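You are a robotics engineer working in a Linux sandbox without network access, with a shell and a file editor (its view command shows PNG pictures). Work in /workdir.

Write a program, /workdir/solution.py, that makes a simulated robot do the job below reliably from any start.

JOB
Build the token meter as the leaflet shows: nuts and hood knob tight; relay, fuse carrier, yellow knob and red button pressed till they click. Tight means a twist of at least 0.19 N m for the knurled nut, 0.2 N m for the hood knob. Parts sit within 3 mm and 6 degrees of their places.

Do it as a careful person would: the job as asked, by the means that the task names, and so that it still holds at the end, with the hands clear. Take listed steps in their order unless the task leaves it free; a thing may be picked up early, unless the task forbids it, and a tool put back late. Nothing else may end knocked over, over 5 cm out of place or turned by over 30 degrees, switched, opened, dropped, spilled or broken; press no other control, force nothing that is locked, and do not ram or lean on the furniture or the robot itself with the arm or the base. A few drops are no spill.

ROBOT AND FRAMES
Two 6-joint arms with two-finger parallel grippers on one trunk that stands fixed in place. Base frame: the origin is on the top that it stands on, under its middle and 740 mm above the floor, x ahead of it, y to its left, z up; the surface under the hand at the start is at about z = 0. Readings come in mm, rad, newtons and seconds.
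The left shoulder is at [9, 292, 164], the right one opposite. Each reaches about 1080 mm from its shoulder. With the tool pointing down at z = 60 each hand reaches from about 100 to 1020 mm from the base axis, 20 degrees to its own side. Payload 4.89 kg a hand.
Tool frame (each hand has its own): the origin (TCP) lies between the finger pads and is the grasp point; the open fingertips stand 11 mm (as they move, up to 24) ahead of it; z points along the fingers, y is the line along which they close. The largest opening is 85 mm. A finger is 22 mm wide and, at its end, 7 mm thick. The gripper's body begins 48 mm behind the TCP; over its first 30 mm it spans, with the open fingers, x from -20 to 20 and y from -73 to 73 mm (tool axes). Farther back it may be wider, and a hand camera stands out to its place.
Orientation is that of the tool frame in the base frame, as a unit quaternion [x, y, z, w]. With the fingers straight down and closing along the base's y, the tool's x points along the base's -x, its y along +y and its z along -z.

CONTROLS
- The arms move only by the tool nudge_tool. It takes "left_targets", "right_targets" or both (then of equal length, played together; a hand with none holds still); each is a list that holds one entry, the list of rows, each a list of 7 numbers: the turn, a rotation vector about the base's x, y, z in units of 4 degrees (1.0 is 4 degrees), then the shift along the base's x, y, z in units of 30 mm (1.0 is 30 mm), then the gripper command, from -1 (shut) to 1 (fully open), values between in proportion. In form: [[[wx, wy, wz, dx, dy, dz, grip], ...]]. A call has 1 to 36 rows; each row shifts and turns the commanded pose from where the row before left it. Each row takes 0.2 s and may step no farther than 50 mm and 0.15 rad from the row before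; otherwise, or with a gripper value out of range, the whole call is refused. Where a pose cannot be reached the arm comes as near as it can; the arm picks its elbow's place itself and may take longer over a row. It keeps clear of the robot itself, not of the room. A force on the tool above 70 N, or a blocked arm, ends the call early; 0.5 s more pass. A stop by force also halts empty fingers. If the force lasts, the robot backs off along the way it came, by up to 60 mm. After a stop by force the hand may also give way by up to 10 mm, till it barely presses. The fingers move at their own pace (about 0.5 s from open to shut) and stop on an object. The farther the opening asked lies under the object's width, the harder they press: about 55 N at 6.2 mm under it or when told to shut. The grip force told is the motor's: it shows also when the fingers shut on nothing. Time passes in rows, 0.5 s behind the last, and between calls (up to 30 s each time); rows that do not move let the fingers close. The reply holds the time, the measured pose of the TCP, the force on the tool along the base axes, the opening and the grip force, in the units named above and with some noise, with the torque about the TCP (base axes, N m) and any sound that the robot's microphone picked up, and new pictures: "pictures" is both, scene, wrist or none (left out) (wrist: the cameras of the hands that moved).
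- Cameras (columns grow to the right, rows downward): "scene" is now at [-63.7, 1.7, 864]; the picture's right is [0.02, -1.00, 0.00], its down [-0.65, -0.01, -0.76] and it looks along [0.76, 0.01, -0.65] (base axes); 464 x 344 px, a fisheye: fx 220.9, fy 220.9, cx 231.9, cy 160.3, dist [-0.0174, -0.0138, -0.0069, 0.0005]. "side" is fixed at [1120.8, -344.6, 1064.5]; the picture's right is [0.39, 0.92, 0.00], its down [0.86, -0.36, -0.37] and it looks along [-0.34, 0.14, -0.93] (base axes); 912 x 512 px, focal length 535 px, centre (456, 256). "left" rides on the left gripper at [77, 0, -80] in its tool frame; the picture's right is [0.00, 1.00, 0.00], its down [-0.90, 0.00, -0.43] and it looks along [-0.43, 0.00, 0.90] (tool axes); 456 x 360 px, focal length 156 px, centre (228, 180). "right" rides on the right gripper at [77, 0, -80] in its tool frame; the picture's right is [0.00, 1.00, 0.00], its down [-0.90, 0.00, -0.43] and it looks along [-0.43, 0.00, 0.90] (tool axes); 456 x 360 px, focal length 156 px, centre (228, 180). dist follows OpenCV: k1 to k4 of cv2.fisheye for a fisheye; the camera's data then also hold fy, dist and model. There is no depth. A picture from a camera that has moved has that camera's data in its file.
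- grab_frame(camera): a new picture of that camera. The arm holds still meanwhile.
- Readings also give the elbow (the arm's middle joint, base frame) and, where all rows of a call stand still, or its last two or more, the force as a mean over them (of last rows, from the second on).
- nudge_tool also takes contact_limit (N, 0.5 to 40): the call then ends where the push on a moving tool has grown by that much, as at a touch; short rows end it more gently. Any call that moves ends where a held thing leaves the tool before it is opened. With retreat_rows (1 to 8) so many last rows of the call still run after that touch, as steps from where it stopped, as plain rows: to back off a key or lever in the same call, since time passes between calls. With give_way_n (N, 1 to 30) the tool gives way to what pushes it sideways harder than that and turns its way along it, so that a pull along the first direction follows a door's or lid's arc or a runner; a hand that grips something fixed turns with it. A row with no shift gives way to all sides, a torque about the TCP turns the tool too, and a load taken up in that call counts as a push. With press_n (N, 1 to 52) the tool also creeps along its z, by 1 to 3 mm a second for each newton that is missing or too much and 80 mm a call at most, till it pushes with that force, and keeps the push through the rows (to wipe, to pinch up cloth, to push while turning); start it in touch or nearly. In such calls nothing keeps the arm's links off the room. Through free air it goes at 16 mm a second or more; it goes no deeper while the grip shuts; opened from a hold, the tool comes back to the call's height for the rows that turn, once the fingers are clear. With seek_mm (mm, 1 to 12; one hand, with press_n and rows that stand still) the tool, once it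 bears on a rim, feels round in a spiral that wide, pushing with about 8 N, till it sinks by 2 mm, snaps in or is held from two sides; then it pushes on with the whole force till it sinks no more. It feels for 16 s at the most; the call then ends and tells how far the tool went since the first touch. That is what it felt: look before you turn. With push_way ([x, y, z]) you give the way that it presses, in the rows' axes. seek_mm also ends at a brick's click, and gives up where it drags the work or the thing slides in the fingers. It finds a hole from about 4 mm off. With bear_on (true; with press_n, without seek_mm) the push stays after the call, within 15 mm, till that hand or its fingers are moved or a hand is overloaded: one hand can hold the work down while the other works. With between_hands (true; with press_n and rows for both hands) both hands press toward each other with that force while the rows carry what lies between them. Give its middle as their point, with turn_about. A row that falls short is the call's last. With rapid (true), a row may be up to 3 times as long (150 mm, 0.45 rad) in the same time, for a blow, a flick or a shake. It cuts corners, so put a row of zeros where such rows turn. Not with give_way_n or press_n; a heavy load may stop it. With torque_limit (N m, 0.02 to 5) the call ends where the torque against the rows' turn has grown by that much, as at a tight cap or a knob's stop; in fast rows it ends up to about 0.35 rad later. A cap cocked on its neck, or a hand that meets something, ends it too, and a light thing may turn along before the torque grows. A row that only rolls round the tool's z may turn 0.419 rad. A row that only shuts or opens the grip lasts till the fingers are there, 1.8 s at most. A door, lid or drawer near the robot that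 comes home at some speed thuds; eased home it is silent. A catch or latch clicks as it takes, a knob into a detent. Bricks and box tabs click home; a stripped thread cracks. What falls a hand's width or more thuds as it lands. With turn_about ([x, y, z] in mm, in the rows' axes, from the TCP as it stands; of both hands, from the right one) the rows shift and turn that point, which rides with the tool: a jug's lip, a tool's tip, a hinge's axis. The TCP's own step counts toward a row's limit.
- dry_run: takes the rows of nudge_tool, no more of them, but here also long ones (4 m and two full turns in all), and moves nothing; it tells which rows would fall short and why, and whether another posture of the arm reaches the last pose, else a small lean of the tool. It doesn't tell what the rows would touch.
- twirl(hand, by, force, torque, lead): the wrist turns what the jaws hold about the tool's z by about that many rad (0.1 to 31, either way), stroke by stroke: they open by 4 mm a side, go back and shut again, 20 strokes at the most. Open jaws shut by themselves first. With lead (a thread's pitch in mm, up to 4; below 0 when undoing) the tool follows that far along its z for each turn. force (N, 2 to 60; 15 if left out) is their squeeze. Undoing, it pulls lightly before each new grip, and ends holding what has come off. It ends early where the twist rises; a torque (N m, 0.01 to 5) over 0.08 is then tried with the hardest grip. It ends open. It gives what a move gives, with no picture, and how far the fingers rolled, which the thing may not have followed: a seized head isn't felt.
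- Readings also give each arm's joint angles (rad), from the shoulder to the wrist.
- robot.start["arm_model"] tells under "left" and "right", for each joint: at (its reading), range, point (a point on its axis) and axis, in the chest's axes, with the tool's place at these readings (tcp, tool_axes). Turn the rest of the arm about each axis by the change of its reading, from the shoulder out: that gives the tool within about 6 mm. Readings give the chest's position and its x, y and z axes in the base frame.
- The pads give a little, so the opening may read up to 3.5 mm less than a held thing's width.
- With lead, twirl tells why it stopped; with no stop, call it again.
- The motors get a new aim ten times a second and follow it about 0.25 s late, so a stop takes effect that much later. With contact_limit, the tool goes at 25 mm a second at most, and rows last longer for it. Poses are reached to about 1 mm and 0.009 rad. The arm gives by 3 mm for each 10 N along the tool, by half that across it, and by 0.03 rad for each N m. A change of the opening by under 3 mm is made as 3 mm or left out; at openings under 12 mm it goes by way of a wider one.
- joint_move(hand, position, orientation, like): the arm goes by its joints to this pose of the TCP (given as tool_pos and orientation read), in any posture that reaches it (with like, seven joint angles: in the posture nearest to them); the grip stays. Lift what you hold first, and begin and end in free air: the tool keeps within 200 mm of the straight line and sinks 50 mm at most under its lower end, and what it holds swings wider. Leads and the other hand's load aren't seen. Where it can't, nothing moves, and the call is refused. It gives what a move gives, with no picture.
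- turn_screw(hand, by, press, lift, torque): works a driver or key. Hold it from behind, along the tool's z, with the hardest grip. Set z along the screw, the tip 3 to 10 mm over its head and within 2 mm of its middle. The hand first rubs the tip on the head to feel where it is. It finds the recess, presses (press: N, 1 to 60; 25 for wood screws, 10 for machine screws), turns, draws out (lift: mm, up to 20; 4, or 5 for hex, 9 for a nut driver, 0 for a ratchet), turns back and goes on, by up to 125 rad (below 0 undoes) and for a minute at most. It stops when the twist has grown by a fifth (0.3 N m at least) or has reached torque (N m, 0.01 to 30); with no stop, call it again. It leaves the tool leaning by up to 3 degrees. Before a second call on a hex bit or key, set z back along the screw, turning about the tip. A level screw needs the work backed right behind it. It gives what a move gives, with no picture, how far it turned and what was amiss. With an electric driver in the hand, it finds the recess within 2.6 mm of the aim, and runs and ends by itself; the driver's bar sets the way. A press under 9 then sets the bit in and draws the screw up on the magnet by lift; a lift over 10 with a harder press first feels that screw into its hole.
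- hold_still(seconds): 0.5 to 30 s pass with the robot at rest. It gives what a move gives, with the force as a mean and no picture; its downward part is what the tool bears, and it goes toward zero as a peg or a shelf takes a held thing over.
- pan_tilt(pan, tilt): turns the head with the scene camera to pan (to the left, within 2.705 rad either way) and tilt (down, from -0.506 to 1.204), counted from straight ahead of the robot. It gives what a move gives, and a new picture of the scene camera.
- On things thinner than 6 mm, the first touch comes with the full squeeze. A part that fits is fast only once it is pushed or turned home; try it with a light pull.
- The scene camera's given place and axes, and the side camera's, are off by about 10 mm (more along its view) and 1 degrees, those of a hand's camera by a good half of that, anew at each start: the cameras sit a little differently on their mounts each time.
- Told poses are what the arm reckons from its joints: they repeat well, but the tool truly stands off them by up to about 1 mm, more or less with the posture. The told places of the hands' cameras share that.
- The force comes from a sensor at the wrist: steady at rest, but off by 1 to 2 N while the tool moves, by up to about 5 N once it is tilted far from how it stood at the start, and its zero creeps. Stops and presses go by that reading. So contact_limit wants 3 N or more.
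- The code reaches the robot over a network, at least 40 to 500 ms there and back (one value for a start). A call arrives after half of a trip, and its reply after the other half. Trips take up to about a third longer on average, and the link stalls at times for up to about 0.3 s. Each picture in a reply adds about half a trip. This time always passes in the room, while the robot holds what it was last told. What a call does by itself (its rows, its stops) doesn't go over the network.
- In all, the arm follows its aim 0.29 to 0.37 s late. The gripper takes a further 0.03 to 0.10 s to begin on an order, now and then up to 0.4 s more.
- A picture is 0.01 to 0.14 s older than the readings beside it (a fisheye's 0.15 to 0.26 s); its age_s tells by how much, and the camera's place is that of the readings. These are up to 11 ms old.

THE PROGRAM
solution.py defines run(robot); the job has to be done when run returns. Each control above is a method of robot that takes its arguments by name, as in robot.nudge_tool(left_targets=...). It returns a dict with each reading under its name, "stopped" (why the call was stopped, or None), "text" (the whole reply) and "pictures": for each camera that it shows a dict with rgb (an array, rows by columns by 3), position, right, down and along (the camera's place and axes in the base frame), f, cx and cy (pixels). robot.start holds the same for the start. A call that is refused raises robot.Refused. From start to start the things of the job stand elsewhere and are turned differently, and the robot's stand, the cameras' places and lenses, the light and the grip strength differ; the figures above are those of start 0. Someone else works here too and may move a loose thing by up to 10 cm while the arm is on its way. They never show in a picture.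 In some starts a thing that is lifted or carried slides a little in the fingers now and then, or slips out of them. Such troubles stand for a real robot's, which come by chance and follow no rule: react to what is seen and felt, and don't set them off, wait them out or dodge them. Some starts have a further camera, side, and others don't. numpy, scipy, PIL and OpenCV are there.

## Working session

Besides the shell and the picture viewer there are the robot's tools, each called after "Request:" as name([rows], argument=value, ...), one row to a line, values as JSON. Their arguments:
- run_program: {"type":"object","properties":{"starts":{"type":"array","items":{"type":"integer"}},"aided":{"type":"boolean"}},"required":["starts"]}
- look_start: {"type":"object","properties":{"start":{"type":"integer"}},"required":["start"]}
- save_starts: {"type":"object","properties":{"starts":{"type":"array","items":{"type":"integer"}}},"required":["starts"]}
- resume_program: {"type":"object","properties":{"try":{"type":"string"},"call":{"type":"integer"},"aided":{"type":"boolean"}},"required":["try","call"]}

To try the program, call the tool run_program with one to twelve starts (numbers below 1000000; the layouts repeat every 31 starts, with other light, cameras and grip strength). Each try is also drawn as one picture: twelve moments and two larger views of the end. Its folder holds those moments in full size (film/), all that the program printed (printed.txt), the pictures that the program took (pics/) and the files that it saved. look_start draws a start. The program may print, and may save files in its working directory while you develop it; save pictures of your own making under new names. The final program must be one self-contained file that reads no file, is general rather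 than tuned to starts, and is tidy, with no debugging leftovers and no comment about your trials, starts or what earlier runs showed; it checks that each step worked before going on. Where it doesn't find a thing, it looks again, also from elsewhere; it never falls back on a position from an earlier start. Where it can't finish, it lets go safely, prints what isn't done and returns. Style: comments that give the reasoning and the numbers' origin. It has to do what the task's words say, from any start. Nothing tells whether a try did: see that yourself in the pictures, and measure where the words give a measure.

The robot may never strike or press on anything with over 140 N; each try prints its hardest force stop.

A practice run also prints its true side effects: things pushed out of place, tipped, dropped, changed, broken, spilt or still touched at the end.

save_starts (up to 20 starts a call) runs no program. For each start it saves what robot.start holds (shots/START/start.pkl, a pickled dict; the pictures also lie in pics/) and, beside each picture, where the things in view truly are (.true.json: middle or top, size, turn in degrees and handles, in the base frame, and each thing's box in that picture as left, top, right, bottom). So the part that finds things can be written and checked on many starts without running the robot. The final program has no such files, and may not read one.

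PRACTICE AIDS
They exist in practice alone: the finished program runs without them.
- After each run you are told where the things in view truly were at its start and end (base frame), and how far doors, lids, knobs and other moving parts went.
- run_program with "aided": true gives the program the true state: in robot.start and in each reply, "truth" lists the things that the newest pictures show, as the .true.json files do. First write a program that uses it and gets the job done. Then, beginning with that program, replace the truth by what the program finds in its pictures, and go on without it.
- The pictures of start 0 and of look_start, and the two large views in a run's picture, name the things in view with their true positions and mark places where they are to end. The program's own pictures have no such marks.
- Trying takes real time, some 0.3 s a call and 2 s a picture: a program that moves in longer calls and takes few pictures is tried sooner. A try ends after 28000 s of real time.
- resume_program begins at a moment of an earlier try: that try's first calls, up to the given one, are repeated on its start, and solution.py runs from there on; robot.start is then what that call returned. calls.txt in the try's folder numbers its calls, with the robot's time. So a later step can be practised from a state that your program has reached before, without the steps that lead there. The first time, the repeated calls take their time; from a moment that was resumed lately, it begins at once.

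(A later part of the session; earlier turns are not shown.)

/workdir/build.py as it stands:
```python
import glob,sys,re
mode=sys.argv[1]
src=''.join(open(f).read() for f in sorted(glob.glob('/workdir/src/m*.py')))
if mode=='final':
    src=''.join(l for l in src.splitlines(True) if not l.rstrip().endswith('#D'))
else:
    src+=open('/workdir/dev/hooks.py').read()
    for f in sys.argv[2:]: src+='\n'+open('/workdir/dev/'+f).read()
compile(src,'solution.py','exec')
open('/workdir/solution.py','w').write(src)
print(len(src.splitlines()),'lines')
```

```bash
cd /workdir && for s in 153 154 155 157; do echo == $s; grep -E "STEP|STEAL|TROUBLE|plan |identify|SEATED|touch |still home|pressed|lowered" runs/039_start$s/log.txt | sed -n '/STEAL/,/STEP 12/p' | grep -v "nudge" | cut -c1-150 | awk '/STEAL/{l=$0;next} l{print l;l=""} {print}'; done; python3 build.py final; cp solution.py final_C.py; cp -r src src_ctx13b
```

```text
== 153
[712] STEAL 15.87 [-1.5  0.8 -0.1] 11.9
[726] touch -0.19 [-1.6  1.2  1.1]
[727] still home transformer -0.19 False
[735] touch -0.01 [-1.5  0.7  0.7]
[736] still home timer board -0.01 False
[743] touch -0.12 [-0.8  1.1  0.3]
[744] still home relay -0.12 False
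[750] touch 7.35 [-0.8  0.9  0.7]
[762] still home fuse carrier 6.45 False
[771] identify fuse carrier 1.48 [ 830.02 -258.68   12.51   18.32  -20.72  -87.49] [0. 0. 1.]
[771] plan fuse carrier right 5 12.0 False 6 [ 830.02 -258.68   12.51   18.32  -20.72  -87.49] [ 910. -250.    0.    0.    0.   30.]
[797] identify fuse carrier 1.95 [ 910.38 -243.96   -0.15    0.     -0.     30.16] [0. 0. 1.]
[797] plan fuse carrier right 0 12 True 10.0 [ 910.38 -243.96   -0.15    0.     -0.     30.16] [ 825.3  -257.68    7.92    0.      0.02  -89.17]
[815] lowered 0 [ 0.89 -0.39  8.77]
[821] pressed [ 0.99 -0.29 -0.33] True True
[832] plan hood right 10 30 True 10.0 [685.33 152.37  -0.11   0.01  -0.    77.91] [ 783.07 -249.96    8.      0.02   -0.     90.6 ]
[848] lowered 0 [ 0.09 -0.19  0.63]
[851] STEP 12 hood knob
== 154
[677] STEAL 15.48 [ -2.8  -0.4 -16.2] 20.0
[685] TROUBLE the meter is not where it was
[699] touch -1.64 [-1.1 -0.8  1.2]
[700] still home transformer -1.64 False
[709] touch -1.13 [-0.8 -0.2  1. ]
[710] still home timer board -1.13 False
[717] touch 1.42 [-0.7 -0.4  1.7]
[728] still home relay -1.48 False
[735] touch -1.37 [-1.  -0.6  1.1]
[736] still home fuse carrier -1.37 False
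[744] plan hood right 0 30 True 10.0 [ 776.19   92.88    0.12   -0.     -0.   -128.55] [ 793.4  -248.15    8.      0.02   -0.     86.08]
[758] lowered 0 [-0.03  0.33  5.81]
[763] lowered 1 [ 0.07 -0.97  5.91]
[769] lowered 2 [-0.63  0.13  5.81]
[774] lowered 3 [ 0.57 -0.27  5.91]
[779] lowered 4 [0.57 0.73 6.21]
[783] lowered 5 [-0.23  0.23  5.71]
[789] lowered 6 [-0.73 -0.77  5.81]
[795] lowered 7 [-0.63  0.23  5.81]
[799] lowered 8 [ 1.17 -1.07  6.51]
[803] lowered 9 [0.87 0.23 6.41]
[807] lowered 10 [-1.03  0.53  5.91]
[812] lowered 11 [-1.13  0.03  6.11]
[820] TROUBLE the hood does not go into its seat
[831] identify hood 1.97 [ 775.34   92.3    -0.47   -0.     -0.   -128.52] [0. 0. 1.]
[837] plan hood right 0 30 True 10.0 [ 775.34   92.3    -0.47   -0.     -0.   -128.52] [ 793.34 -248.14    8.      0.02   -0.     86.34]
[853] lowered 0 [0.03 0.49 0.5 ]
[856] STEP 12 hood knob
== 155
[517] STEAL 12.02 [-1.1 -1.6 -1.1] 42.0
[530] touch -1.29 [-1.7 -1.4 -0.1]
[531] still home transformer -1.29 False
[537] touch 3.55 [-0.7 -1.8  0.7]
[538] still home timer board 3.55 False
[546] identify timer board 1.59 [ 748.9  -223.25   19.45   -5.09    5.02   82.43] [0. 0. 1.]
[546] plan timer board right 7 42.0 False 10 [ 748.9  -223.25   19.45   -5.09    5.02   82.43] [ 640. -250.    0.    0.    0.   60.]
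[571] identify timer board 1.81 [ 641.88 -245.93   -0.61    0.      0.     60.48] [0. 0. 1.]
[571] plan timer board right 0 42 True 10.0 [ 641.88 -245.93   -0.61    0.      0.     60.48] [ 743.64 -220.95   16.11    0.02    0.     90.14]
[587] lowered 0 [-0.24  0.01  6.34]
[592] lowered 1 [0.36 0.11 6.44]
[597] lowered 2 [-0.34  0.01  5.94]
[602] lowered 3 [-0.14  1.01 -0.46]
[611] touch -1.26 [-0.7 -0.9  0.8]
[612] still home relay -1.26 False
[618] touch -0.81 [-0.9 -0.6  0.8]
[619] still home fuse carrier -0.81 False
[627] plan hood left 0 30 False 10.0 [828.62  85.43  -0.14  -0.    -0.    -3.24] [700. 170.   0.   0.   0. 180.]
[649] plan hood right 0 30 True 10.0 [695.83 168.05  -0.03   0.01  -0.   179.27] [ 783.31 -150.7     8.      0.02    0.     90.13]
[665] lowered 0 [-0.08  0.02 -0.36]
[668] STEP 12 hood knob
== 157
[716] STEAL 13.62 [ 2.6 -0.3 -3.4] 36.0
[729] touch -0.64 [-0.8 -0.3  0.6]
[730] still home transformer -0.64 False
[738] touch -0.47 [-0.9  0.   1. ]
[739] still home timer board -0.47 False
[748] touch -0.83 [-1.3  0.   0.2]
[749] still home relay -0.83 False
[757] touch -0.62 [-0.2  0.1  1.2]
[758] still home fuse carrier -0.62 False
[766] plan hood right 0 30 False 10.0 [629.96 173.26   0.1   -0.     0.   -60.2 ] [730. 110.   0.   0.   0. 180.]
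[789] plan hood right 0 30 True 10.0 [ 723.49  113.62   -0.01   -0.01   -0.   -176.6 ] [ 785.91 -201.32    8.      0.01    0.01   89.66]
[803] lowered 0 [-0.05  0.02  0.46]
[806] STEP 12 hood knob
2193 lines
```

```bash
cd /workdir && cmp solution.py final_C.py && grep -nE "#D|note\(|keep\(|dump\(|open\(|truth|pickle" solution.py | head; awk 'length>100' solution.py | wc -l; tail -42 solution.py
```

```text
0
        for hand in self.hands.values():
            with contextlib.suppress(Trouble):
                if hand.load and hand.gap > hand.opening + 2:
                    hand.lower(20, 4)
                    self.release(hand)
            hand.load = []
            with contextlib.suppress(Trouble):
                # A part that has slipped is still taken to hang between the fingers.
                if hand.tool[2, 3] < 120 or not hand.way_to(PARKED[hand.side], self.bench.room()):
                    hand.back_off()

    def build(self):
        self.prepare()
        while self.to_do:
            if self.to_do[0].kind is HOOD:
                # The hood would bar the way to parts that lie far behind the meter.
                for step in self.to_do[1:]:
                    self.do(step, only_fetch=True)
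                # It also hides the first four parts, which no nut holds down.
                for step in STEPS[:4]:
                    self.do(step)
            self.do(self.to_do[0])
            if self.to_do.pop(0).kind is HOOD:
                self.bench.close_meter()
        # The red button, since the last knob may have been carried past it.
        self.do(STEPS[-2])

    def withdraw(self):
        self.let_go()
        for side in SIDES:
            with contextlib.suppress(Trouble):
                self.use(side)


def run(robot):
    job = Job(robot)
    try:
        job.build()
        print('The token meter is built.')
    except (Trouble, robot.Refused) as trouble:
        print(f'Stopped: {trouble}. Not fitted:', ', '.join(step.kind.name for step in job.to_do))
    job.withdraw()
```

Request:
run_program(starts=[164,165,166,167,168,169,170,171,172,173,174,175])

```text
start 164: the simulator could not run this start; take another

start 165: the program ran to its end; ended at 2151 s after 800 calls; force stops 0; side effects: none; picture: runs/040_start165/film.png
truly, at the start (base frame, mm): timer board middle [857.0, -577.0, 13.0], turned -132.0 degrees; transformer middle [758.0, -595.0, 16.0], turned -90.0 degrees; token track middle [900.0, -322.0, 12.0], turned -1.0 degrees; gauge rail middle [720.0, -340.0, 6.0], turned 13.0 degrees; round magnet middle [750.0, -454.0, 9.0], turned -48.0 degrees; track cover middle [952.0, -200.0, 9.0], turned -120.0 degrees; cash cup middle [893.0, -449.0, 20.0], turned -57.0 degrees; meter hood middle [620.0, 229.0, 41.0], turned -44.0 degrees; relay middle [775.0, -336.0, 10.0], turned -48.0 degrees; fuse carrier middle [666.0, -50.0, 6.0], turned 39.0 degrees; knurled nut middle [914.0, 30.0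, 8.0], turned 100.0 degrees; knurled nut middle [844.0, 5.0, 8.0], turned -9.0 degrees; hood knob middle [796.0, 28.0, 9.0], turned -12.0 degrees; minutes knob middle [805.0, -412.0, 9.0], turned 74.0 degrees; return button middle [863.0, 107.0, 9.0], turned 40.0 degrees; meter leaflet middle [525.0, -208.0, 133.0], turned 88.0 degrees
truly, at the end (base frame, mm): timer board middle [744.0, -219.0, 29.0], turned 90.0 degrees; transformer middle [826.0, -239.0, 24.0], turned -90.0 degrees; token track middle [747.0, -94.0, 20.0], turned 90.0 degrees; gauge rail middle [759.0, -100.0, 25.0], turned 90.0 degrees; round magnet middle [738.0, -81.0, 22.0], turned 23.0 degrees; track cover middle [747.0, -94.0, 41.0], turned -90.0 degrees; cash cup middle [826.0, -88.0, 28.0], turned -90.0 degrees; meter hood middle [784.0, -149.0, 49.0], turned 90.0 degrees; relay middle [826.0, -194.0, 24.0], turned 90.0 degrees; fuse carrier middle [826.0, -157.0, 23.0], turned 90.0 degrees; knurled nut middle [739.0, -54.0, 43.0], turned 161.0 degrees; knurled nut middle [754.0, -134.0, 43.0], turned 72.0 degrees; hood knob middle [784.0, -174.0, 78.0], turned 81.0 degrees; minutes knob middle [784.0, -237.0, 80.0], turned 170.0 degrees; return button middle [788.0, -49.0, 80.0], turned 59.0 degrees
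transformer: the fingers closed to 24.1 mm on the transformer
The token meter is built.

start 166: the program ran to its end; ended at 4058 s after 1432 calls; force stops 0; side effects: none; picture: runs/040_start166/film.png
truly, at the start (base frame, mm): timer board middle [736.0, -360.0, 13.0], turned 56.0 degrees; transformer middle [961.0, -523.0, 16.0], turned -175.0 degrees; token track middle [849.0, -368.0, 12.0], turned -95.0 degrees; gauge rail middle [921.0, -375.0, 6.0], turned -153.0 degrees; round magnet middle [974.0, -425.0, 9.0], turned -22.0 degrees; track cover middle [938.0, -102.0, 9.0], turned -73.0 degrees; cash cup middle [843.0, -488.0, 20.0], turned 19.0 degrees; meter hood middle [661.0, 172.0, 41.0], turned 175.0 degrees; relay middle [975.0, -367.0, 10.0], turned 84.0 degrees; fuse carrier middle [957.0, -285.0, 6.0], turned -154.0 degrees; knurled nut middle [905.0, -246.0, 8.0], turned -163.0 degrees; knurled nut middle [746.0, 21.0, 8.0], turned -42.0 degrees; hood knob middle [881.0, 289.0, 9.0], turned 166.0 degrees; minutes knob middle [729.0, -562.0, 9.0], turned -4.0 degrees; return button middle [959.0, -8.0, 9.0], turned -162.0 degrees; meter leaflet middle [571.0, -222.0, 133.0], turned 93.0 degrees
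truly, at the end (base frame, mm): timer board middle [747.0, -220.0, 29.0], turned 90.0 degrees; transformer middle [829.0, -240.0, 24.0], turned -91.0 degrees; token track middle [750.0, -95.0, 20.0], turned 90.0 degrees; gauge rail middle [762.0, -102.0, 25.0], turned -90.0 degrees; round magnet middle [741.0, -83.0, 22.0], turned 63.0 degrees; track cover middle [750.0, -94.0, 41.0], turned -91.0 degrees; cash cup middle [830.0, -88.0, 28.0], turned 90.0 degrees; meter hood middle [787.0, -150.0, 49.0], turned 89.0 degrees; relay middle [829.0, -194.0, 24.0], turned -90.0 degrees; fuse carrier middle [829.0, -157.0, 23.0], turned -91.0 degrees; knurled nut middle [757.0, -134.0, 43.0], turned -80.0 degrees; knurled nut middle [741.0, -54.0, 43.0], turned 33.0 degrees; hood knob middle [787.0, -174.0, 78.0], turned -109.0 degrees; minutes knob middle [787.0, -237.0, 80.0], turned 85.0 degrees; return button middle [790.0, -49.0, 80.0], turned -93.0 degrees
transformer: the transformer has slid in the fingers
relay: the part slipped out of the right hand
relay: the relay does not click
relay: the part slipped out of the right hand
fuse carrier: the fuse carrier does not click
fuse carrier: the part slipped out of the right hand
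fuse carrier: the part slipped out of the right hand
fuse carrier: the fuse carrier does not click
fuse carrier: the part slipped out of the right hand
fuse carrier: the fuse carrier does not click
The token meter is built.

start 167: the program ran to its end; ended at 2334 s after 865 calls; force stops 0; side effects: none; picture: runs/040_start167/film.png
truly, at the start (base frame, mm): timer board middle [777.0, -482.0, 13.0], turned -22.0 degrees; transformer middle [985.0, -278.0, 16.0], turned 104.0 degrees; token track middle [668.0, -470.0, 12.0], turned -91.0 degrees; gauge rail middle [925.0, -375.0, 6.0], turned 41.0 degrees; round magnet middle [844.0, -410.0, 9.0], turned -50.0 degrees; track cover middle [930.0, 26.0, 9.0], turned 132.0 degrees; cash cup middle [877.0, -623.0, 20.0], turned -163.0 degrees; meter hood middle [669.0, 162.0, 41.0], turned -171.0 degrees; relay middle [927.0, -287.0, 10.0], turned -89.0 degrees; fuse carrier middle [926.0, -209.0, 6.0], turned 140.0 degrees; knurled nut middle [651.0, -115.0, 8.0], turned 93.0 degrees; knurled nut middle [657.0, -53.0, 8.0], turned 5.0 degrees; hood knob middle [936.0, 115.0, 9.0], turned -131.0 degrees; minutes knob middle [657.0, -259.0, 9.0], turned 61.0 degrees; return button middle [884.0, 136.0, 9.0], turned -137.0 degrees; meter leaflet middle [490.0, -223.0, 133.0], turned 91.0 degrees
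truly, at the end (base frame, mm): timer board middle [745.0, -222.0, 29.0], turned 91.0 degrees; transformer middle [827.0, -241.0, 24.0], turned -89.0 degrees; token track middle [746.0, -97.0, 20.0], turned 90.0 degrees; gauge rail middle [758.0, -104.0, 25.0], turned 90.0 degrees; round magnet middle [736.0, -85.0, 22.0], turned 54.0 degrees; track cover middle [746.0, -97.0, 41.0], turned 91.0 degrees; cash cup middle [826.0, -89.0, 28.0], turned -89.0 degrees; meter hood middle [785.0, -152.0, 49.0], turned 90.0 degrees; relay middle [827.0, -196.0, 24.0], turned 91.0 degrees; fuse carrier middle [827.0, -159.0, 23.0], turned -90.0 degrees; knurled nut middle [738.0, -56.0, 43.0], turned 163.0 degrees; knurled nut middle [755.0, -136.0, 43.0], turned 80.0 degrees; hood knob middle [785.0, -176.0, 78.0], turned -48.0 degrees; minutes knob middle [785.0, -239.0, 80.0], turned 146.0 degrees; return button middle [787.0, -51.0, 80.0], turned -62.0 degrees
fuse carrier: the fuse carrier does not click
The token meter is built.

start 168: the program ran to its end; ended at 3848 s after 1200 calls; force stops 0; side effects: none; picture: runs/040_start168/film.png
truly, at the start (base frame, mm): timer board middle [746.0, -414.0, 13.0], turned -10.0 degrees; transformer middle [950.0, -342.0, 16.0], turned -121.0 degrees; token track middle [942.0, -206.0, 12.0], turned -134.0 degrees; gauge rail middle [1012.0, -325.0, 6.0], turned 96.0 degrees; round magnet middle [665.0, -244.0, 9.0], turned -65.0 degrees; track cover middle [919.0, -49.0, 9.0], turned 101.0 degrees; cash cup middle [793.0, -337.0, 20.0], turned 178.0 degrees; meter hood middle [634.0, 226.0, 41.0], turned 144.0 degrees; relay middle [674.0, -499.0, 10.0], turned -139.0 degrees; fuse carrier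 middle [885.0, -412.0, 6.0], turned -122.0 degrees; knurled nut middle [879.0, 154.0, 8.0], turned 166.0 degrees; knurled nut middle [997.0, -36.0, 8.0], turned 52.0 degrees; hood knob middle [777.0, 27.0, 9.0], turned 115.0 degrees; minutes knob middle [667.0, -100.0, 9.0], turned -167.0 degrees; return button middle [950.0, 222.0, 9.0], turned 62.0 degrees; meter leaflet middle [517.0, -178.0, 133.0], turned 96.0 degrees
truly, at the end (base frame, mm): timer board middle [746.0, -219.0, 29.0], turned 90.0 degrees; transformer middle [827.0, -240.0, 24.0], turned 90.0 degrees; token track middle [747.0, -95.0, 20.0], turned 90.0 degrees; gauge rail middle [759.0, -102.0, 25.0], turned 90.0 degrees; round magnet middle [739.0, -83.0, 22.0], turned -14.0 degrees; track cover middle [748.0, -96.0, 41.0], turned 90.0 degrees; cash cup middle [828.0, -88.0, 28.0], turned -90.0 degrees; meter hood middle [785.0, -150.0, 49.0], turned 90.0 degrees; relay middle [827.0, -195.0, 24.0], turned 90.0 degrees; fuse carrier middle [827.0, -158.0, 23.0], turned 90.0 degrees; knurled nut middle [739.0, -55.0, 43.0], turned -122.0 degrees; knurled nut middle [755.0, -135.0, 43.0], turned 126.0 degrees; hood knob middle [785.0, -175.0, 78.0], turned 24.0 degrees; minutes knob middle [785.0, -238.0, 80.0], turned -66.0 degrees; return button middle [788.0, -50.0, 80.0], turned 147.0 degrees
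timer board: the timer board has slid in the fingers
relay: the relay does not click
relay: the relay was not found
fuse carrier: the fuse carrier does not click
The token meter is built.

start 169: the program ran to its end; ended at 2179 s after 834 calls; force stops 0; side effects: none; picture: runs/040_start169/film.png
truly, at the start (base frame, mm): timer board middle [698.0, -587.0, 13.0], turned 88.0 degrees; transformer middle [777.0, -339.0, 16.0], turned 10.0 degrees; token track middle [891.0, -376.0, 12.0], turned -16.0 degrees; gauge rail middle [930.0, -171.0, 6.0], turned -78.0 degrees; round magnet middle [940.0, -279.0, 9.0], turned -58.0 degrees; track cover middle [905.0, 94.0, 9.0], turned 118.0 degrees; cash cup middle [853.0, -508.0, 20.0], turned 25.0 degrees; meter hood middle [673.0, 184.0, 41.0], turned 125.0 degrees; relay middle [700.0, -417.0, 10.0], turned -39.0 degrees; fuse carrier middle [722.0, -512.0, 6.0], turned 66.0 degrees; knurled nut middle [635.0, -108.0, 8.0], turned -144.0 degrees; knurled nut middle [984.0, -72.0, 8.0], turned 34.0 degrees; hood knob middle [985.0, 71.0, 9.0], turned 40.0 degrees; minutes knob middle [968.0, -441.0, 9.0], turned -8.0 degrees; return button middle [967.0, 338.0, 9.0], turned -101.0 degrees; meter leaflet middle [483.0, -253.0, 133.0], turned 92.0 degrees
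truly, at the end (base frame, mm): timer board middle [745.0, -220.0, 29.0], turned 90.0 degrees; transformer middle [827.0, -240.0, 24.0], turned -90.0 degrees; token track middle [748.0, -96.0, 20.0], turned 90.0 degrees; gauge rail middle [761.0, -103.0, 25.0], turned -90.0 degrees; round magnet middle [740.0, -83.0, 22.0], turned 28.0 degrees; track cover middle [748.0, -95.0, 41.0], turned 90.0 degrees; cash cup middle [828.0, -89.0, 28.0], turned -90.0 degrees; meter hood middle [786.0, -150.0, 49.0], turned 90.0 degrees; relay middle [827.0, -195.0, 24.0], turned 90.0 degrees; fuse carrier middle [827.0, -158.0, 23.0], turned 90.0 degrees; knurled nut middle [755.0, -135.0, 43.0], turned -68.0 degrees; knurled nut middle [739.0, -55.0, 43.0], turned 114.0 degrees; hood knob middle [785.0, -175.0, 78.0], turned 137.0 degrees; minutes knob middle [785.0, -238.0, 80.0], turned 60.0 degrees; return button middle [788.0, -50.0, 80.0], turned -13.0 degrees; meter leaflet middle [483.0, -253.0, 133.0], turned 92.0 degrees
relay: the relay does not click
The token meter is built.

start 170: the program ran to its end; ended at 2264 s after 867 calls; force stops 0; side effects: none; picture: runs/040_start170/film.png
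truly, at the start (base frame, mm): timer board middle [962.0, -428.0, 13.0], turned 111.0 degrees; transformer middle [610.0, -454.0, 16.0], turned -114.0 degrees; token track middle [765.0, -519.0, 12.0], turned 176.0 degrees; gauge rail middle [845.0, -323.0, 6.0], turned -29.0 degrees; round magnet middle [672.0, -83.0, 9.0], turned 59.0 degrees; track cover middle [846.0, 56.0, 9.0], turned 88.0 degrees; cash cup middle [905.0, -566.0, 20.0], turned -79.0 degrees; meter hood middle [748.0, 265.0, 41.0], turned -158.0 degrees; relay middle [810.0, -394.0, 10.0], turned -108.0 degrees; fuse carrier middle [962.0, -247.0, 6.0], turned -123.0 degrees; knurled nut middle [952.0, 235.0, 8.0], turned 66.0 degrees; knurled nut middle [700.0, 25.0, 8.0], turned 168.0 degrees; hood knob middle [936.0, 347.0, 9.0], turned 37.0 degrees; minutes knob middle [768.0, -323.0, 9.0], turned -113.0 degrees; return button middle [970.0, 1.0, 9.0], turned 171.0 degrees; meter leaflet middle [519.0, -198.0, 133.0], turned 89.0 degrees
truly, at the end (base frame, mm): timer board middle [744.0, -221.0, 29.0], turned 90.0 degrees; transformer middle [826.0, -240.0, 24.0], turned 89.0 degrees; token track middle [745.0, -96.0, 20.0], turned 90.0 degrees; gauge rail middle [757.0, -103.0, 25.0], turned -90.0 degrees; round magnet middle [736.0, -84.0, 22.0], turned 135.0 degrees; track cover middle [745.0, -96.0, 41.0], turned 90.0 degrees; cash cup middle [825.0, -89.0, 28.0], turned -90.0 degrees; meter hood middle [784.0, -150.0, 49.0], turned 90.0 degrees; relay middle [826.0, -195.0, 24.0], turned 90.0 degrees; fuse carrier middle [826.0, -158.0, 23.0], turned 90.0 degrees; knurled nut middle [738.0, -56.0, 43.0], turned 158.0 degrees; knurled nut middle [754.0, -135.0, 43.0], turned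 -104.0 degrees; hood knob middle [784.0, -175.0, 78.0], turned 133.0 degrees; minutes knob middle [784.0, -238.0, 80.0], turned -64.0 degrees; return button middle [787.0, -50.0, 80.0], turned -132.0 degrees
relay: the relay does not click
The token meter is built.

start 171: the program ran to its end; ended at 2908 s after 1049 calls; force stops 0; side effects: none; picture: runs/040_start171/film.png
truly, at the start (base frame, mm): timer board middle [663.0, -496.0, 13.0], turned 177.0 degrees; transformer middle [757.0, -436.0, 16.0], turned -79.0 degrees; token track middle [858.0, -513.0, 12.0], turned 167.0 degrees; gauge rail middle [753.0, -571.0, 6.0], turned -127.0 degrees; round magnet middle [842.0, -16.0, 9.0], turned -73.0 degrees; track cover middle [937.0, -162.0, 9.0], turned 27.0 degrees; cash cup middle [829.0, -684.0, 20.0], turned 79.0 degrees; meter hood middle [816.0, 154.0, 41.0], turned -82.0 degrees; relay middle [680.0, -318.0, 10.0], turned -179.0 degrees; fuse carrier middle [679.0, -587.0, 6.0], turned 37.0 degrees; knurled nut middle [963.0, -406.0, 8.0], turned -57.0 degrees; knurled nut middle [939.0, 136.0, 8.0], turned 7.0 degrees; hood knob middle [743.0, -64.0, 9.0], turned -32.0 degrees; minutes knob middle [625.0, -586.0, 9.0], turned 166.0 degrees; return button middle [935.0, -88.0, 9.0], turned 176.0 degrees; meter leaflet middle [542.0, -212.0, 133.0], turned 87.0 degrees
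truly, at the end (base frame, mm): timer board middle [746.0, -319.0, 29.0], turned 90.0 degrees; transformer middle [828.0, -339.0, 24.0], turned 90.0 degrees; token track middle [748.0, -194.0, 20.0], turned 90.0 degrees; gauge rail middle [760.0, -200.0, 25.0], turned -90.0 degrees; round magnet middle [739.0, -182.0, 22.0], turned 5.0 degrees; track cover middle [747.0, -194.0, 41.0], turned 90.0 degrees; cash cup middle [828.0, -188.0, 28.0], turned 91.0 degrees; meter hood middle [785.0, -249.0, 49.0], turned 90.0 degrees; relay middle [828.0, -294.0, 24.0], turned 90.0 degrees; fuse carrier middle [827.0, -257.0, 23.0], turned 91.0 degrees; knurled nut middle [755.0, -234.0, 43.0], turned 36.0 degrees; knurled nut middle [739.0, -154.0, 43.0], turned 87.0 degrees; hood knob middle [785.0, -274.0, 78.0], turned 71.0 degrees; minutes knob middle [786.0, -337.0, 80.0], turned -133.0 degrees; return button middle [788.0, -149.0, 80.0], turned -101.0 degrees
fuse carrier: the fuse carrier does not click
hood: the hood does not go into its seat
hood: the hood has slid in the fingers
yellow knob: the part slipped out of the right hand
The token meter is built.

start 172: the program ran to its end; ended at 2722 s after 935 calls; force stops 0; side effects: none; picture: runs/040_start172/film.png
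truly, at the start (base frame, mm): timer board middle [831.0, -343.0, 13.0], turned 109.0 degrees; transformer middle [724.0, -579.0, 16.0], turned -80.0 degrees; token track middle [935.0, -283.0, 12.0], turned 48.0 degrees; gauge rail middle [621.0, -199.0, 6.0], turned -100.0 degrees; round magnet middle [947.0, -209.0, 9.0], turned 94.0 degrees; track cover middle [955.0, 14.0, 9.0], turned 165.0 degrees; cash cup middle [785.0, -493.0, 20.0], turned -111.0 degrees; meter hood middle [758.0, 263.0, 41.0], turned -6.0 degrees; relay middle [758.0, -312.0, 10.0], turned 109.0 degrees; fuse carrier middle [903.0, -454.0, 6.0], turned 76.0 degrees; knurled nut middle [947.0, -152.0, 8.0], turned 146.0 degrees; knurled nut middle [978.0, 340.0, 8.0], turned 137.0 degrees; hood knob middle [644.0, 30.0, 9.0], turned -156.0 degrees; minutes knob middle [911.0, -579.0, 9.0], turned -129.0 degrees; return button middle [892.0, 88.0, 9.0], turned 78.0 degrees; meter leaflet middle [486.0, -242.0, 133.0], turned 88.0 degrees
truly, at the end (base frame, mm): timer board middle [744.0, -219.0, 29.0], turned 90.0 degrees; transformer middle [826.0, -240.0, 24.0], turned 90.0 degrees; token track middle [745.0, -95.0, 20.0], turned 90.0 degrees; gauge rail middle [757.0, -103.0, 25.0], turned -90.0 degrees; round magnet middle [737.0, -84.0, 22.0], turned 177.0 degrees; track cover middle [745.0, -95.0, 41.0], turned 90.0 degrees; cash cup middle [825.0, -87.0, 28.0], turned -90.0 degrees; meter hood middle [784.0, -150.0, 49.0], turned 90.0 degrees; relay middle [826.0, -195.0, 24.0], turned -90.0 degrees; fuse carrier middle [826.0, -158.0, 23.0], turned 90.0 degrees; knurled nut middle [754.0, -135.0, 43.0], turned -118.0 degrees; knurled nut middle [738.0, -55.0, 43.0], turned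 -133.0 degrees; hood knob middle [784.0, -175.0, 78.0], turned -79.0 degrees; minutes knob middle [784.0, -238.0, 80.0], turned -42.0 degrees; return button middle [787.0, -50.0, 80.0], turned 162.0 degrees; meter leaflet middle [486.0, -242.0, 133.0], turned 88.0 degrees
relay: the part slipped out of the right hand
relay: the relay does not click
token track: the part slipped out of the right hand
hood: the part slipped out of the right hand
The token meter is built.

start 173: the program ran to its end; ended at 2603 s after 892 calls; force stops 0; side effects: none; picture: runs/040_start173/film.png
truly, at the start (base frame, mm): timer board middle [989.0, -410.0, 13.0], turned 128.0 degrees; transformer middle [725.0, -574.0, 16.0], turned 129.0 degrees; token track middle [750.0, -377.0, 12.0], turned 37.0 degrees; gauge rail middle [657.0, -238.0, 6.0], turned 3.0 degrees; round magnet middle [906.0, -460.0, 9.0], turned -36.0 degrees; track cover middle [970.0, -21.0, 9.0], turned -163.0 degrees; cash cup middle [889.0, -383.0, 20.0], turned -84.0 degrees; meter hood middle [692.0, 250.0, 41.0], turned 118.0 degrees; relay middle [806.0, -526.0, 10.0], turned -121.0 degrees; fuse carrier middle [650.0, -104.0, 6.0], turned -10.0 degrees; knurled nut middle [985.0, 88.0, 8.0], turned 80.0 degrees; knurled nut middle [950.0, 237.0, 8.0], turned 50.0 degrees; hood knob middle [851.0, 47.0, 9.0], turned 154.0 degrees; minutes knob middle [896.0, -202.0, 9.0], turned -179.0 degrees; return button middle [652.0, -28.0, 9.0], turned -26.0 degrees; meter leaflet middle [495.0, -263.0, 133.0], turned 97.0 degrees
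truly, at the end (base frame, mm): timer board middle [746.0, -220.0, 29.0], turned 90.0 degrees; transformer middle [827.0, -240.0, 24.0], turned -90.0 degrees; token track middle [747.0, -95.0, 20.0], turned 90.0 degrees; gauge rail middle [759.0, -103.0, 25.0], turned 91.0 degrees; round magnet middle [738.0, -83.0, 22.0], turned 58.0 degrees; track cover middle [747.0, -95.0, 41.0], turned -90.0 degrees; cash cup middle [827.0, -88.0, 28.0], turned -90.0 degrees; meter hood middle [785.0, -150.0, 49.0], turned 90.0 degrees; relay middle [827.0, -195.0, 24.0], turned 90.0 degrees; fuse carrier middle [827.0, -158.0, 23.0], turned -90.0 degrees; knurled nut middle [739.0, -55.0, 43.0], turned 168.0 degrees; knurled nut middle [755.0, -135.0, 43.0], turned 131.0 degrees; hood knob middle [785.0, -175.0, 78.0], turned -106.0 degrees; minutes knob middle [785.0, -238.0, 80.0], turned -74.0 degrees; return button middle [788.0, -50.0, 80.0], turned 72.0 degrees; meter leaflet middle [495.0, -263.0, 133.0], turned 97.0 degrees
fuse carrier: the part slipped out of the right hand
fuse carrier: the fuse carrier does not click
fuse carrier: the fuse carrier is not where it was seen
yellow knob: the yellow knob has slid in the fingers
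The token meter is built.

start 174: the program ran to its end; ended at 1881 s after 721 calls; force stops 0; side effects: none; picture: runs/040_start174/film.png
truly, at the start (base frame, mm): timer board middle [975.0, -432.0, 13.0], turned 164.0 degrees; transformer middle [978.0, -320.0, 16.0], turned 38.0 degrees; token track middle [806.0, -453.0, 12.0], turned 125.0 degrees; gauge rail middle [901.0, -498.0, 6.0], turned 100.0 degrees; round magnet middle [816.0, -590.0, 9.0], turned 125.0 degrees; track cover middle [944.0, -188.0, 9.0], turned -24.0 degrees; cash cup middle [612.0, -514.0, 20.0], turned -87.0 degrees; meter hood middle [727.0, 154.0, 41.0], turned -14.0 degrees; relay middle [724.0, -579.0, 10.0], turned -46.0 degrees; fuse carrier middle [678.0, -488.0, 6.0], turned 36.0 degrees; knurled nut middle [723.0, -53.0, 8.0], turned -166.0 degrees; knurled nut middle [616.0, -193.0, 8.0], turned 5.0 degrees; hood knob middle [782.0, -69.0, 9.0], turned 171.0 degrees; minutes knob middle [660.0, -301.0, 9.0], turned 55.0 degrees; return button middle [941.0, -64.0, 9.0], turned 67.0 degrees; meter leaflet middle [473.0, -241.0, 133.0], turned 92.0 degrees
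truly, at the end (base frame, mm): timer board middle [744.0, -319.0, 29.0], turned 90.0 degrees; transformer middle [825.0, -340.0, 24.0], turned -90.0 degrees; token track middle [746.0, -195.0, 20.0], turned 90.0 degrees; gauge rail middle [758.0, -202.0, 25.0], turned 90.0 degrees; round magnet middle [737.0, -183.0, 22.0], turned -159.0 degrees; track cover middle [746.0, -195.0, 41.0], turned -91.0 degrees; cash cup middle [825.0, -188.0, 28.0], turned -90.0 degrees; meter hood middle [784.0, -250.0, 49.0], turned 90.0 degrees; relay middle [826.0, -295.0, 24.0], turned 90.0 degrees; fuse carrier middle [826.0, -258.0, 23.0], turned 89.0 degrees; knurled nut middle [754.0, -235.0, 43.0], turned -80.0 degrees; knurled nut middle [738.0, -155.0, 43.0], turned 100.0 degrees; hood knob middle [784.0, -275.0, 78.0], turned -136.0 degrees; minutes knob middle [784.0, -338.0, 80.0], turned 161.0 degrees; return button middle [787.0, -150.0, 80.0], turned 144.0 degrees; meter leaflet middle [473.0, -241.0, 133.0], turned 92.0 degrees
relay: the fingers closed to 14.4 mm on the relay
The token meter is built.

start 175: the program ran to its end; ended at 2454 s after 943 calls; force stops 0; side effects: none; picture: runs/040_start175/film.png
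truly, at the start (base frame, mm): timer board middle [740.0, -403.0, 13.0], turned -152.0 degrees; transformer middle [799.0, -477.0, 16.0], turned 178.0 degrees; token track middle [848.0, -387.0, 12.0], turned 73.0 degrees; gauge rail middle [974.0, -381.0, 6.0], turned 108.0 degrees; round magnet middle [945.0, 55.0, 9.0], turned -146.0 degrees; track cover middle [961.0, -40.0, 9.0], turned -47.0 degrees; cash cup middle [949.0, -565.0, 20.0], turned -70.0 degrees; meter hood middle [652.0, 223.0, 41.0], turned 9.0 degrees; relay middle [703.0, -505.0, 10.0], turned -85.0 degrees; fuse carrier middle [571.0, -431.0, 6.0], turned -26.0 degrees; knurled nut middle [967.0, -194.0, 8.0], turned -57.0 degrees; knurled nut middle [953.0, 299.0, 8.0], turned -38.0 degrees; hood knob middle [783.0, 27.0, 9.0], turned 168.0 degrees; minutes knob middle [948.0, -330.0, 9.0], turned -83.0 degrees; return button middle [863.0, 90.0, 9.0], turned -16.0 degrees; meter leaflet middle [525.0, -171.0, 133.0], turned 100.0 degrees
truly, at the end (base frame, mm): timer board middle [745.0, -221.0, 29.0], turned 90.0 degrees; transformer middle [828.0, -241.0, 24.0], turned 90.0 degrees; token track middle [746.0, -95.0, 20.0], turned 90.0 degrees; gauge rail middle [759.0, -102.0, 25.0], turned 90.0 degrees; round magnet middle [737.0, -83.0, 22.0], turned -71.0 degrees; track cover middle [746.0, -96.0, 41.0], turned -90.0 degrees; cash cup middle [826.0, -88.0, 28.0], turned -90.0 degrees; meter hood middle [785.0, -151.0, 49.0], turned 90.0 degrees; relay middle [827.0, -195.0, 24.0], turned -90.0 degrees; fuse carrier middle [827.0, -158.0, 23.0], turned 90.0 degrees; knurled nut middle [739.0, -56.0, 43.0], turned 25.0 degrees; knurled nut middle [755.0, -136.0, 43.0], turned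 35.0 degrees; hood knob middle [785.0, -176.0, 78.0], turned -104.0 degrees; minutes knob middle [785.0, -239.0, 80.0], turned -7.0 degrees; return button middle [788.0, -51.0, 80.0], turned 74.0 degrees
relay: the relay is not where it was seen
relay: the relay does not click
The token meter is built.
```

```bash
cd /workdir && ls runs | grep ^040; ls runs/040_start164 2>&1 | head; cat > /tmp/meas.py <<'EOF'
import numpy as np
names='board transformer track rail magnet cover cup hood relay fuse nutA nutB hoodknob yellow red'.split()
# nominal middles in the plate's frame (u along base y, v against base x)
N=np.array([(-70,40,29),(-90,-42,24),(55,38,20),(48,26,25.5),(67,47,22),(55,38,41),(62,-42,28),(0,0,48.5),(-45,-42,24),(-8,-42,23),(15,30,43.5),(95,46,43.5),(-25,0,78),(-88,0,80),(100,-3,80)],float)
D={165:"744 -219 29 90;826 -239 24 -90;747 -94 20 90;759 -100 25 90;738 -81 22;747 -94 41 -90;826 -88 28 -90;784 -149 49 90;826 -194 24 90;826 -157 23 90;754 -134 43;739 -54 43;784 -174 78;784 -237 80;788 -49 80",
166:"747 -220 29 90;829 -240 24 -91;750 -95 20 90;762 -102 25 -90;741 -83 22;750 -94 41 -91;830 -88 28 90;787 -150 49 89;829 -194 24 -90;829 -157 23 -91;757 -134 43;741 -54 43;787 -174 78;787 -237 80;790 -49 80",
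167:"745 -222 29 91;827 -241 24 -89;746 -97 20 90;758 -104 25 90;736 -85 22;746 -97 41 91;826 -89 28 -89;785 -152 49 90;827 -196 24 91;827 -159 23 -90;755 -136 43;738 -56 43;785 -176 78;785 -239 80;787 -51 80",
168:"746 -219 29 90;827 -240 24 90;747 -95 20 90;759 -102 25 90;739 -83 22;748 -96 41 90;828 -88 28 -90;785 -150 49 90;827 -195 24 90;827 -158 23 90;755 -135 43;739 -55 43;785 -175 78;785 -238 80;788 -50 80",
169:"745 -220 29 90;827 -240 24 -90;748 -96 20 90;761 -103 25 -90;740 -83 22;748 -95 41 90;828 -89 28 -90;786 -150 49 90;827 -195 24 90;827 -158 23 90;755 -135 43;739 -55 43;785 -175 78;785 -238 80;788 -50 80",
170:"744 -221 29 90;826 -240 24 89;745 -96 20 90;757 -103 25 -90;736 -84 22;745 -96 41 90;825 -89 28 -90;784 -150 49 90;826 -195 24 90;826 -158 23 90;754 -135 43;738 -56 43;784 -175 78;784 -238 80;787 -50 80",
171:"746 -319 29 90;828 -339 24 90;748 -194 20 90;760 -200 25 -90;739 -182 22;747 -194 41 90;828 -188 28 91;785 -249 49 90;828 -294 24 90;827 -257 23 91;755 -234 43;739 -154 43;785 -274 78;786 -337 80;788 -149 80",
172:"744 -219 29 90;826 -240 24 90;745 -95 20 90;757 -103 25 -90;737 -84 22;745 -95 41 90;825 -87 28 -90;784 -150 49 90;826 -195 24 -90;826 -158 23 90;754 -135 43;738 -55 43;784 -175 78;784 -238 80;787 -50 80",
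173:"746 -220 29 90;827 -240 24 -90;747 -95 20 90;759 -103 25 91;738 -83 22;747 -95 41 -90;827 -88 28 -90;785 -150 49 90;827 -195 24 90;827 -158 23 -90;755 -135 43;739 -55 43;785 -175 78;785 -238 80;788 -50 80",
174:"744 -319 29 90;825 -340 24 -90;746 -195 20 90;758 -202 25 90;737 -183 22;746 -195 41 -91;825 -188 28 -90;784 -250 49 90;826 -295 24 90;826 -258 23 89;754 -235 43;738 -155 43;784 -275 78;784 -338 80;787 -150 80",
175:"745 -221 29 90;828 -241 24 90;746 -95 20 90;759 -102 25 90;737 -83 22;746 -96 41 -90;826 -88 28 -90;785 -151 49 90;827 -195 24 -90;827 -158 23 90;755 -136 43;739 -56 43;785 -176 78;785 -239 80;788 -51 80"}
for s,t in D.items():
    R=[list(map(float,p.split())) for p in t.split(';')]; P=np.array([r[:3] for r in R])
    z=P[:,0]+1j*P[:,1]; n=N[:,0]+1j*N[:,1]; k=slice(10,15)   # the parts on studs and shafts fix the plate
    rot=((z[k]-z[k].mean())*np.conj(n[k]-n[k].mean())).sum(); rot/=abs(rot)
    e=np.hypot(abs((z-z[k].mean())/rot+n[k].mean()-n),P[:,2]-N[:,2])
    a=max(abs((r[3]-np.degrees(np.angle(rot))+90)%180-90) for r in R if len(r)>3)
    print(s,f'worst {e.max():.1f} mm ({names[e.argmax()]}), worst turn {a:.1f} deg')
EOF
python3 /tmp/meas.py; cmp solution.py runs/040_start175/solution.py && echo "solution.py is the file that ran"; cat runs/040_start*/printed.txt | sed 's/^[a-z ]*: //; s/the [a-z ]* has slid/slid/; s/the fingers closed.*/missed grasp/; s/the [a-z ]* does not click/no click/; s/the [a-z ]* is not where/not where/' | sort | uniq -c; grep -l slipped runs/040_start*/printed.txt
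```

```text
040_start165
040_start166
040_start167
040_start168
040_start169
040_start170
040_start171
040_start172
040_start173
040_start174
040_start175
ls: cannot access 'runs/040_start164': No such file or directory
165 worst 1.1 mm (rail), worst turn 0.3 deg
166 worst 1.5 mm (rail), worst turn 1.0 deg
167 worst 1.6 mm (magnet), worst turn 0.7 deg
168 worst 1.4 mm (cover), worst turn 0.0 deg
169 worst 2.3 mm (rail), worst turn 0.0 deg
170 worst 1.3 mm (rail), worst turn 1.1 deg
171 worst 1.6 mm (cup), worst turn 0.8 deg
172 worst 1.5 mm (rail), worst turn 0.0 deg
173 worst 1.1 mm (rail), worst turn 1.0 deg
174 worst 1.0 mm (transformer), worst turn 1.0 deg
175 worst 1.4 mm (magnet), worst turn 0.0 deg
solution.py is the file that ran
     11 The token meter is built.
      2 missed grasp
     13 no click
      2 not where it was seen
      4 slid in the fingers
      1 the hood does not go into its seat
     10 the part slipped out of the right hand
      1 the relay was not found
runs/040_start166/printed.txt
runs/040_start171/printed.txt
runs/040_start172/printed.txt
runs/040_start173/printed.txt
```

View /workdir/runs/040_start166/film.png

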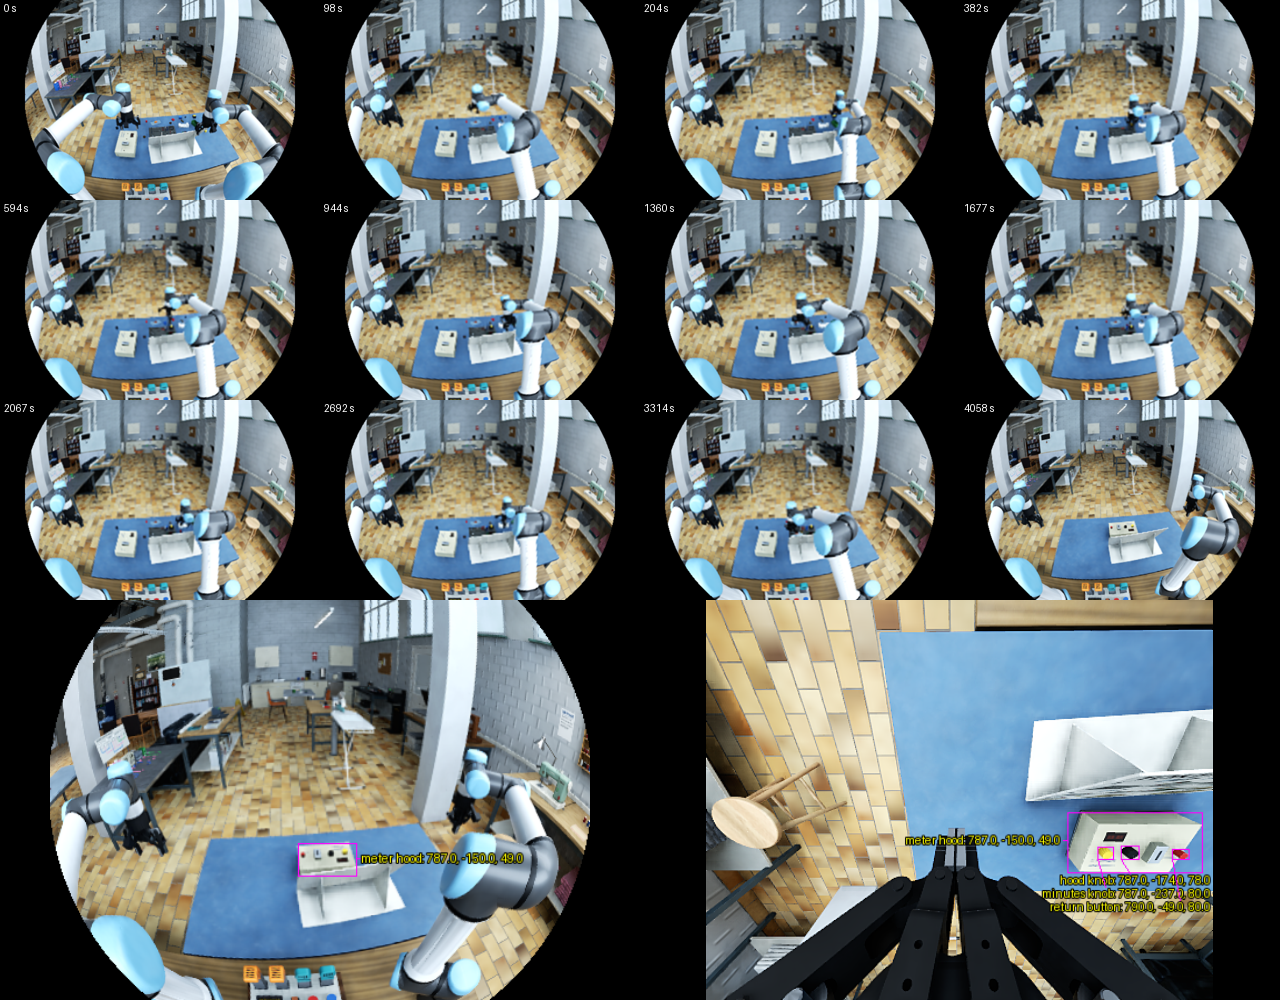

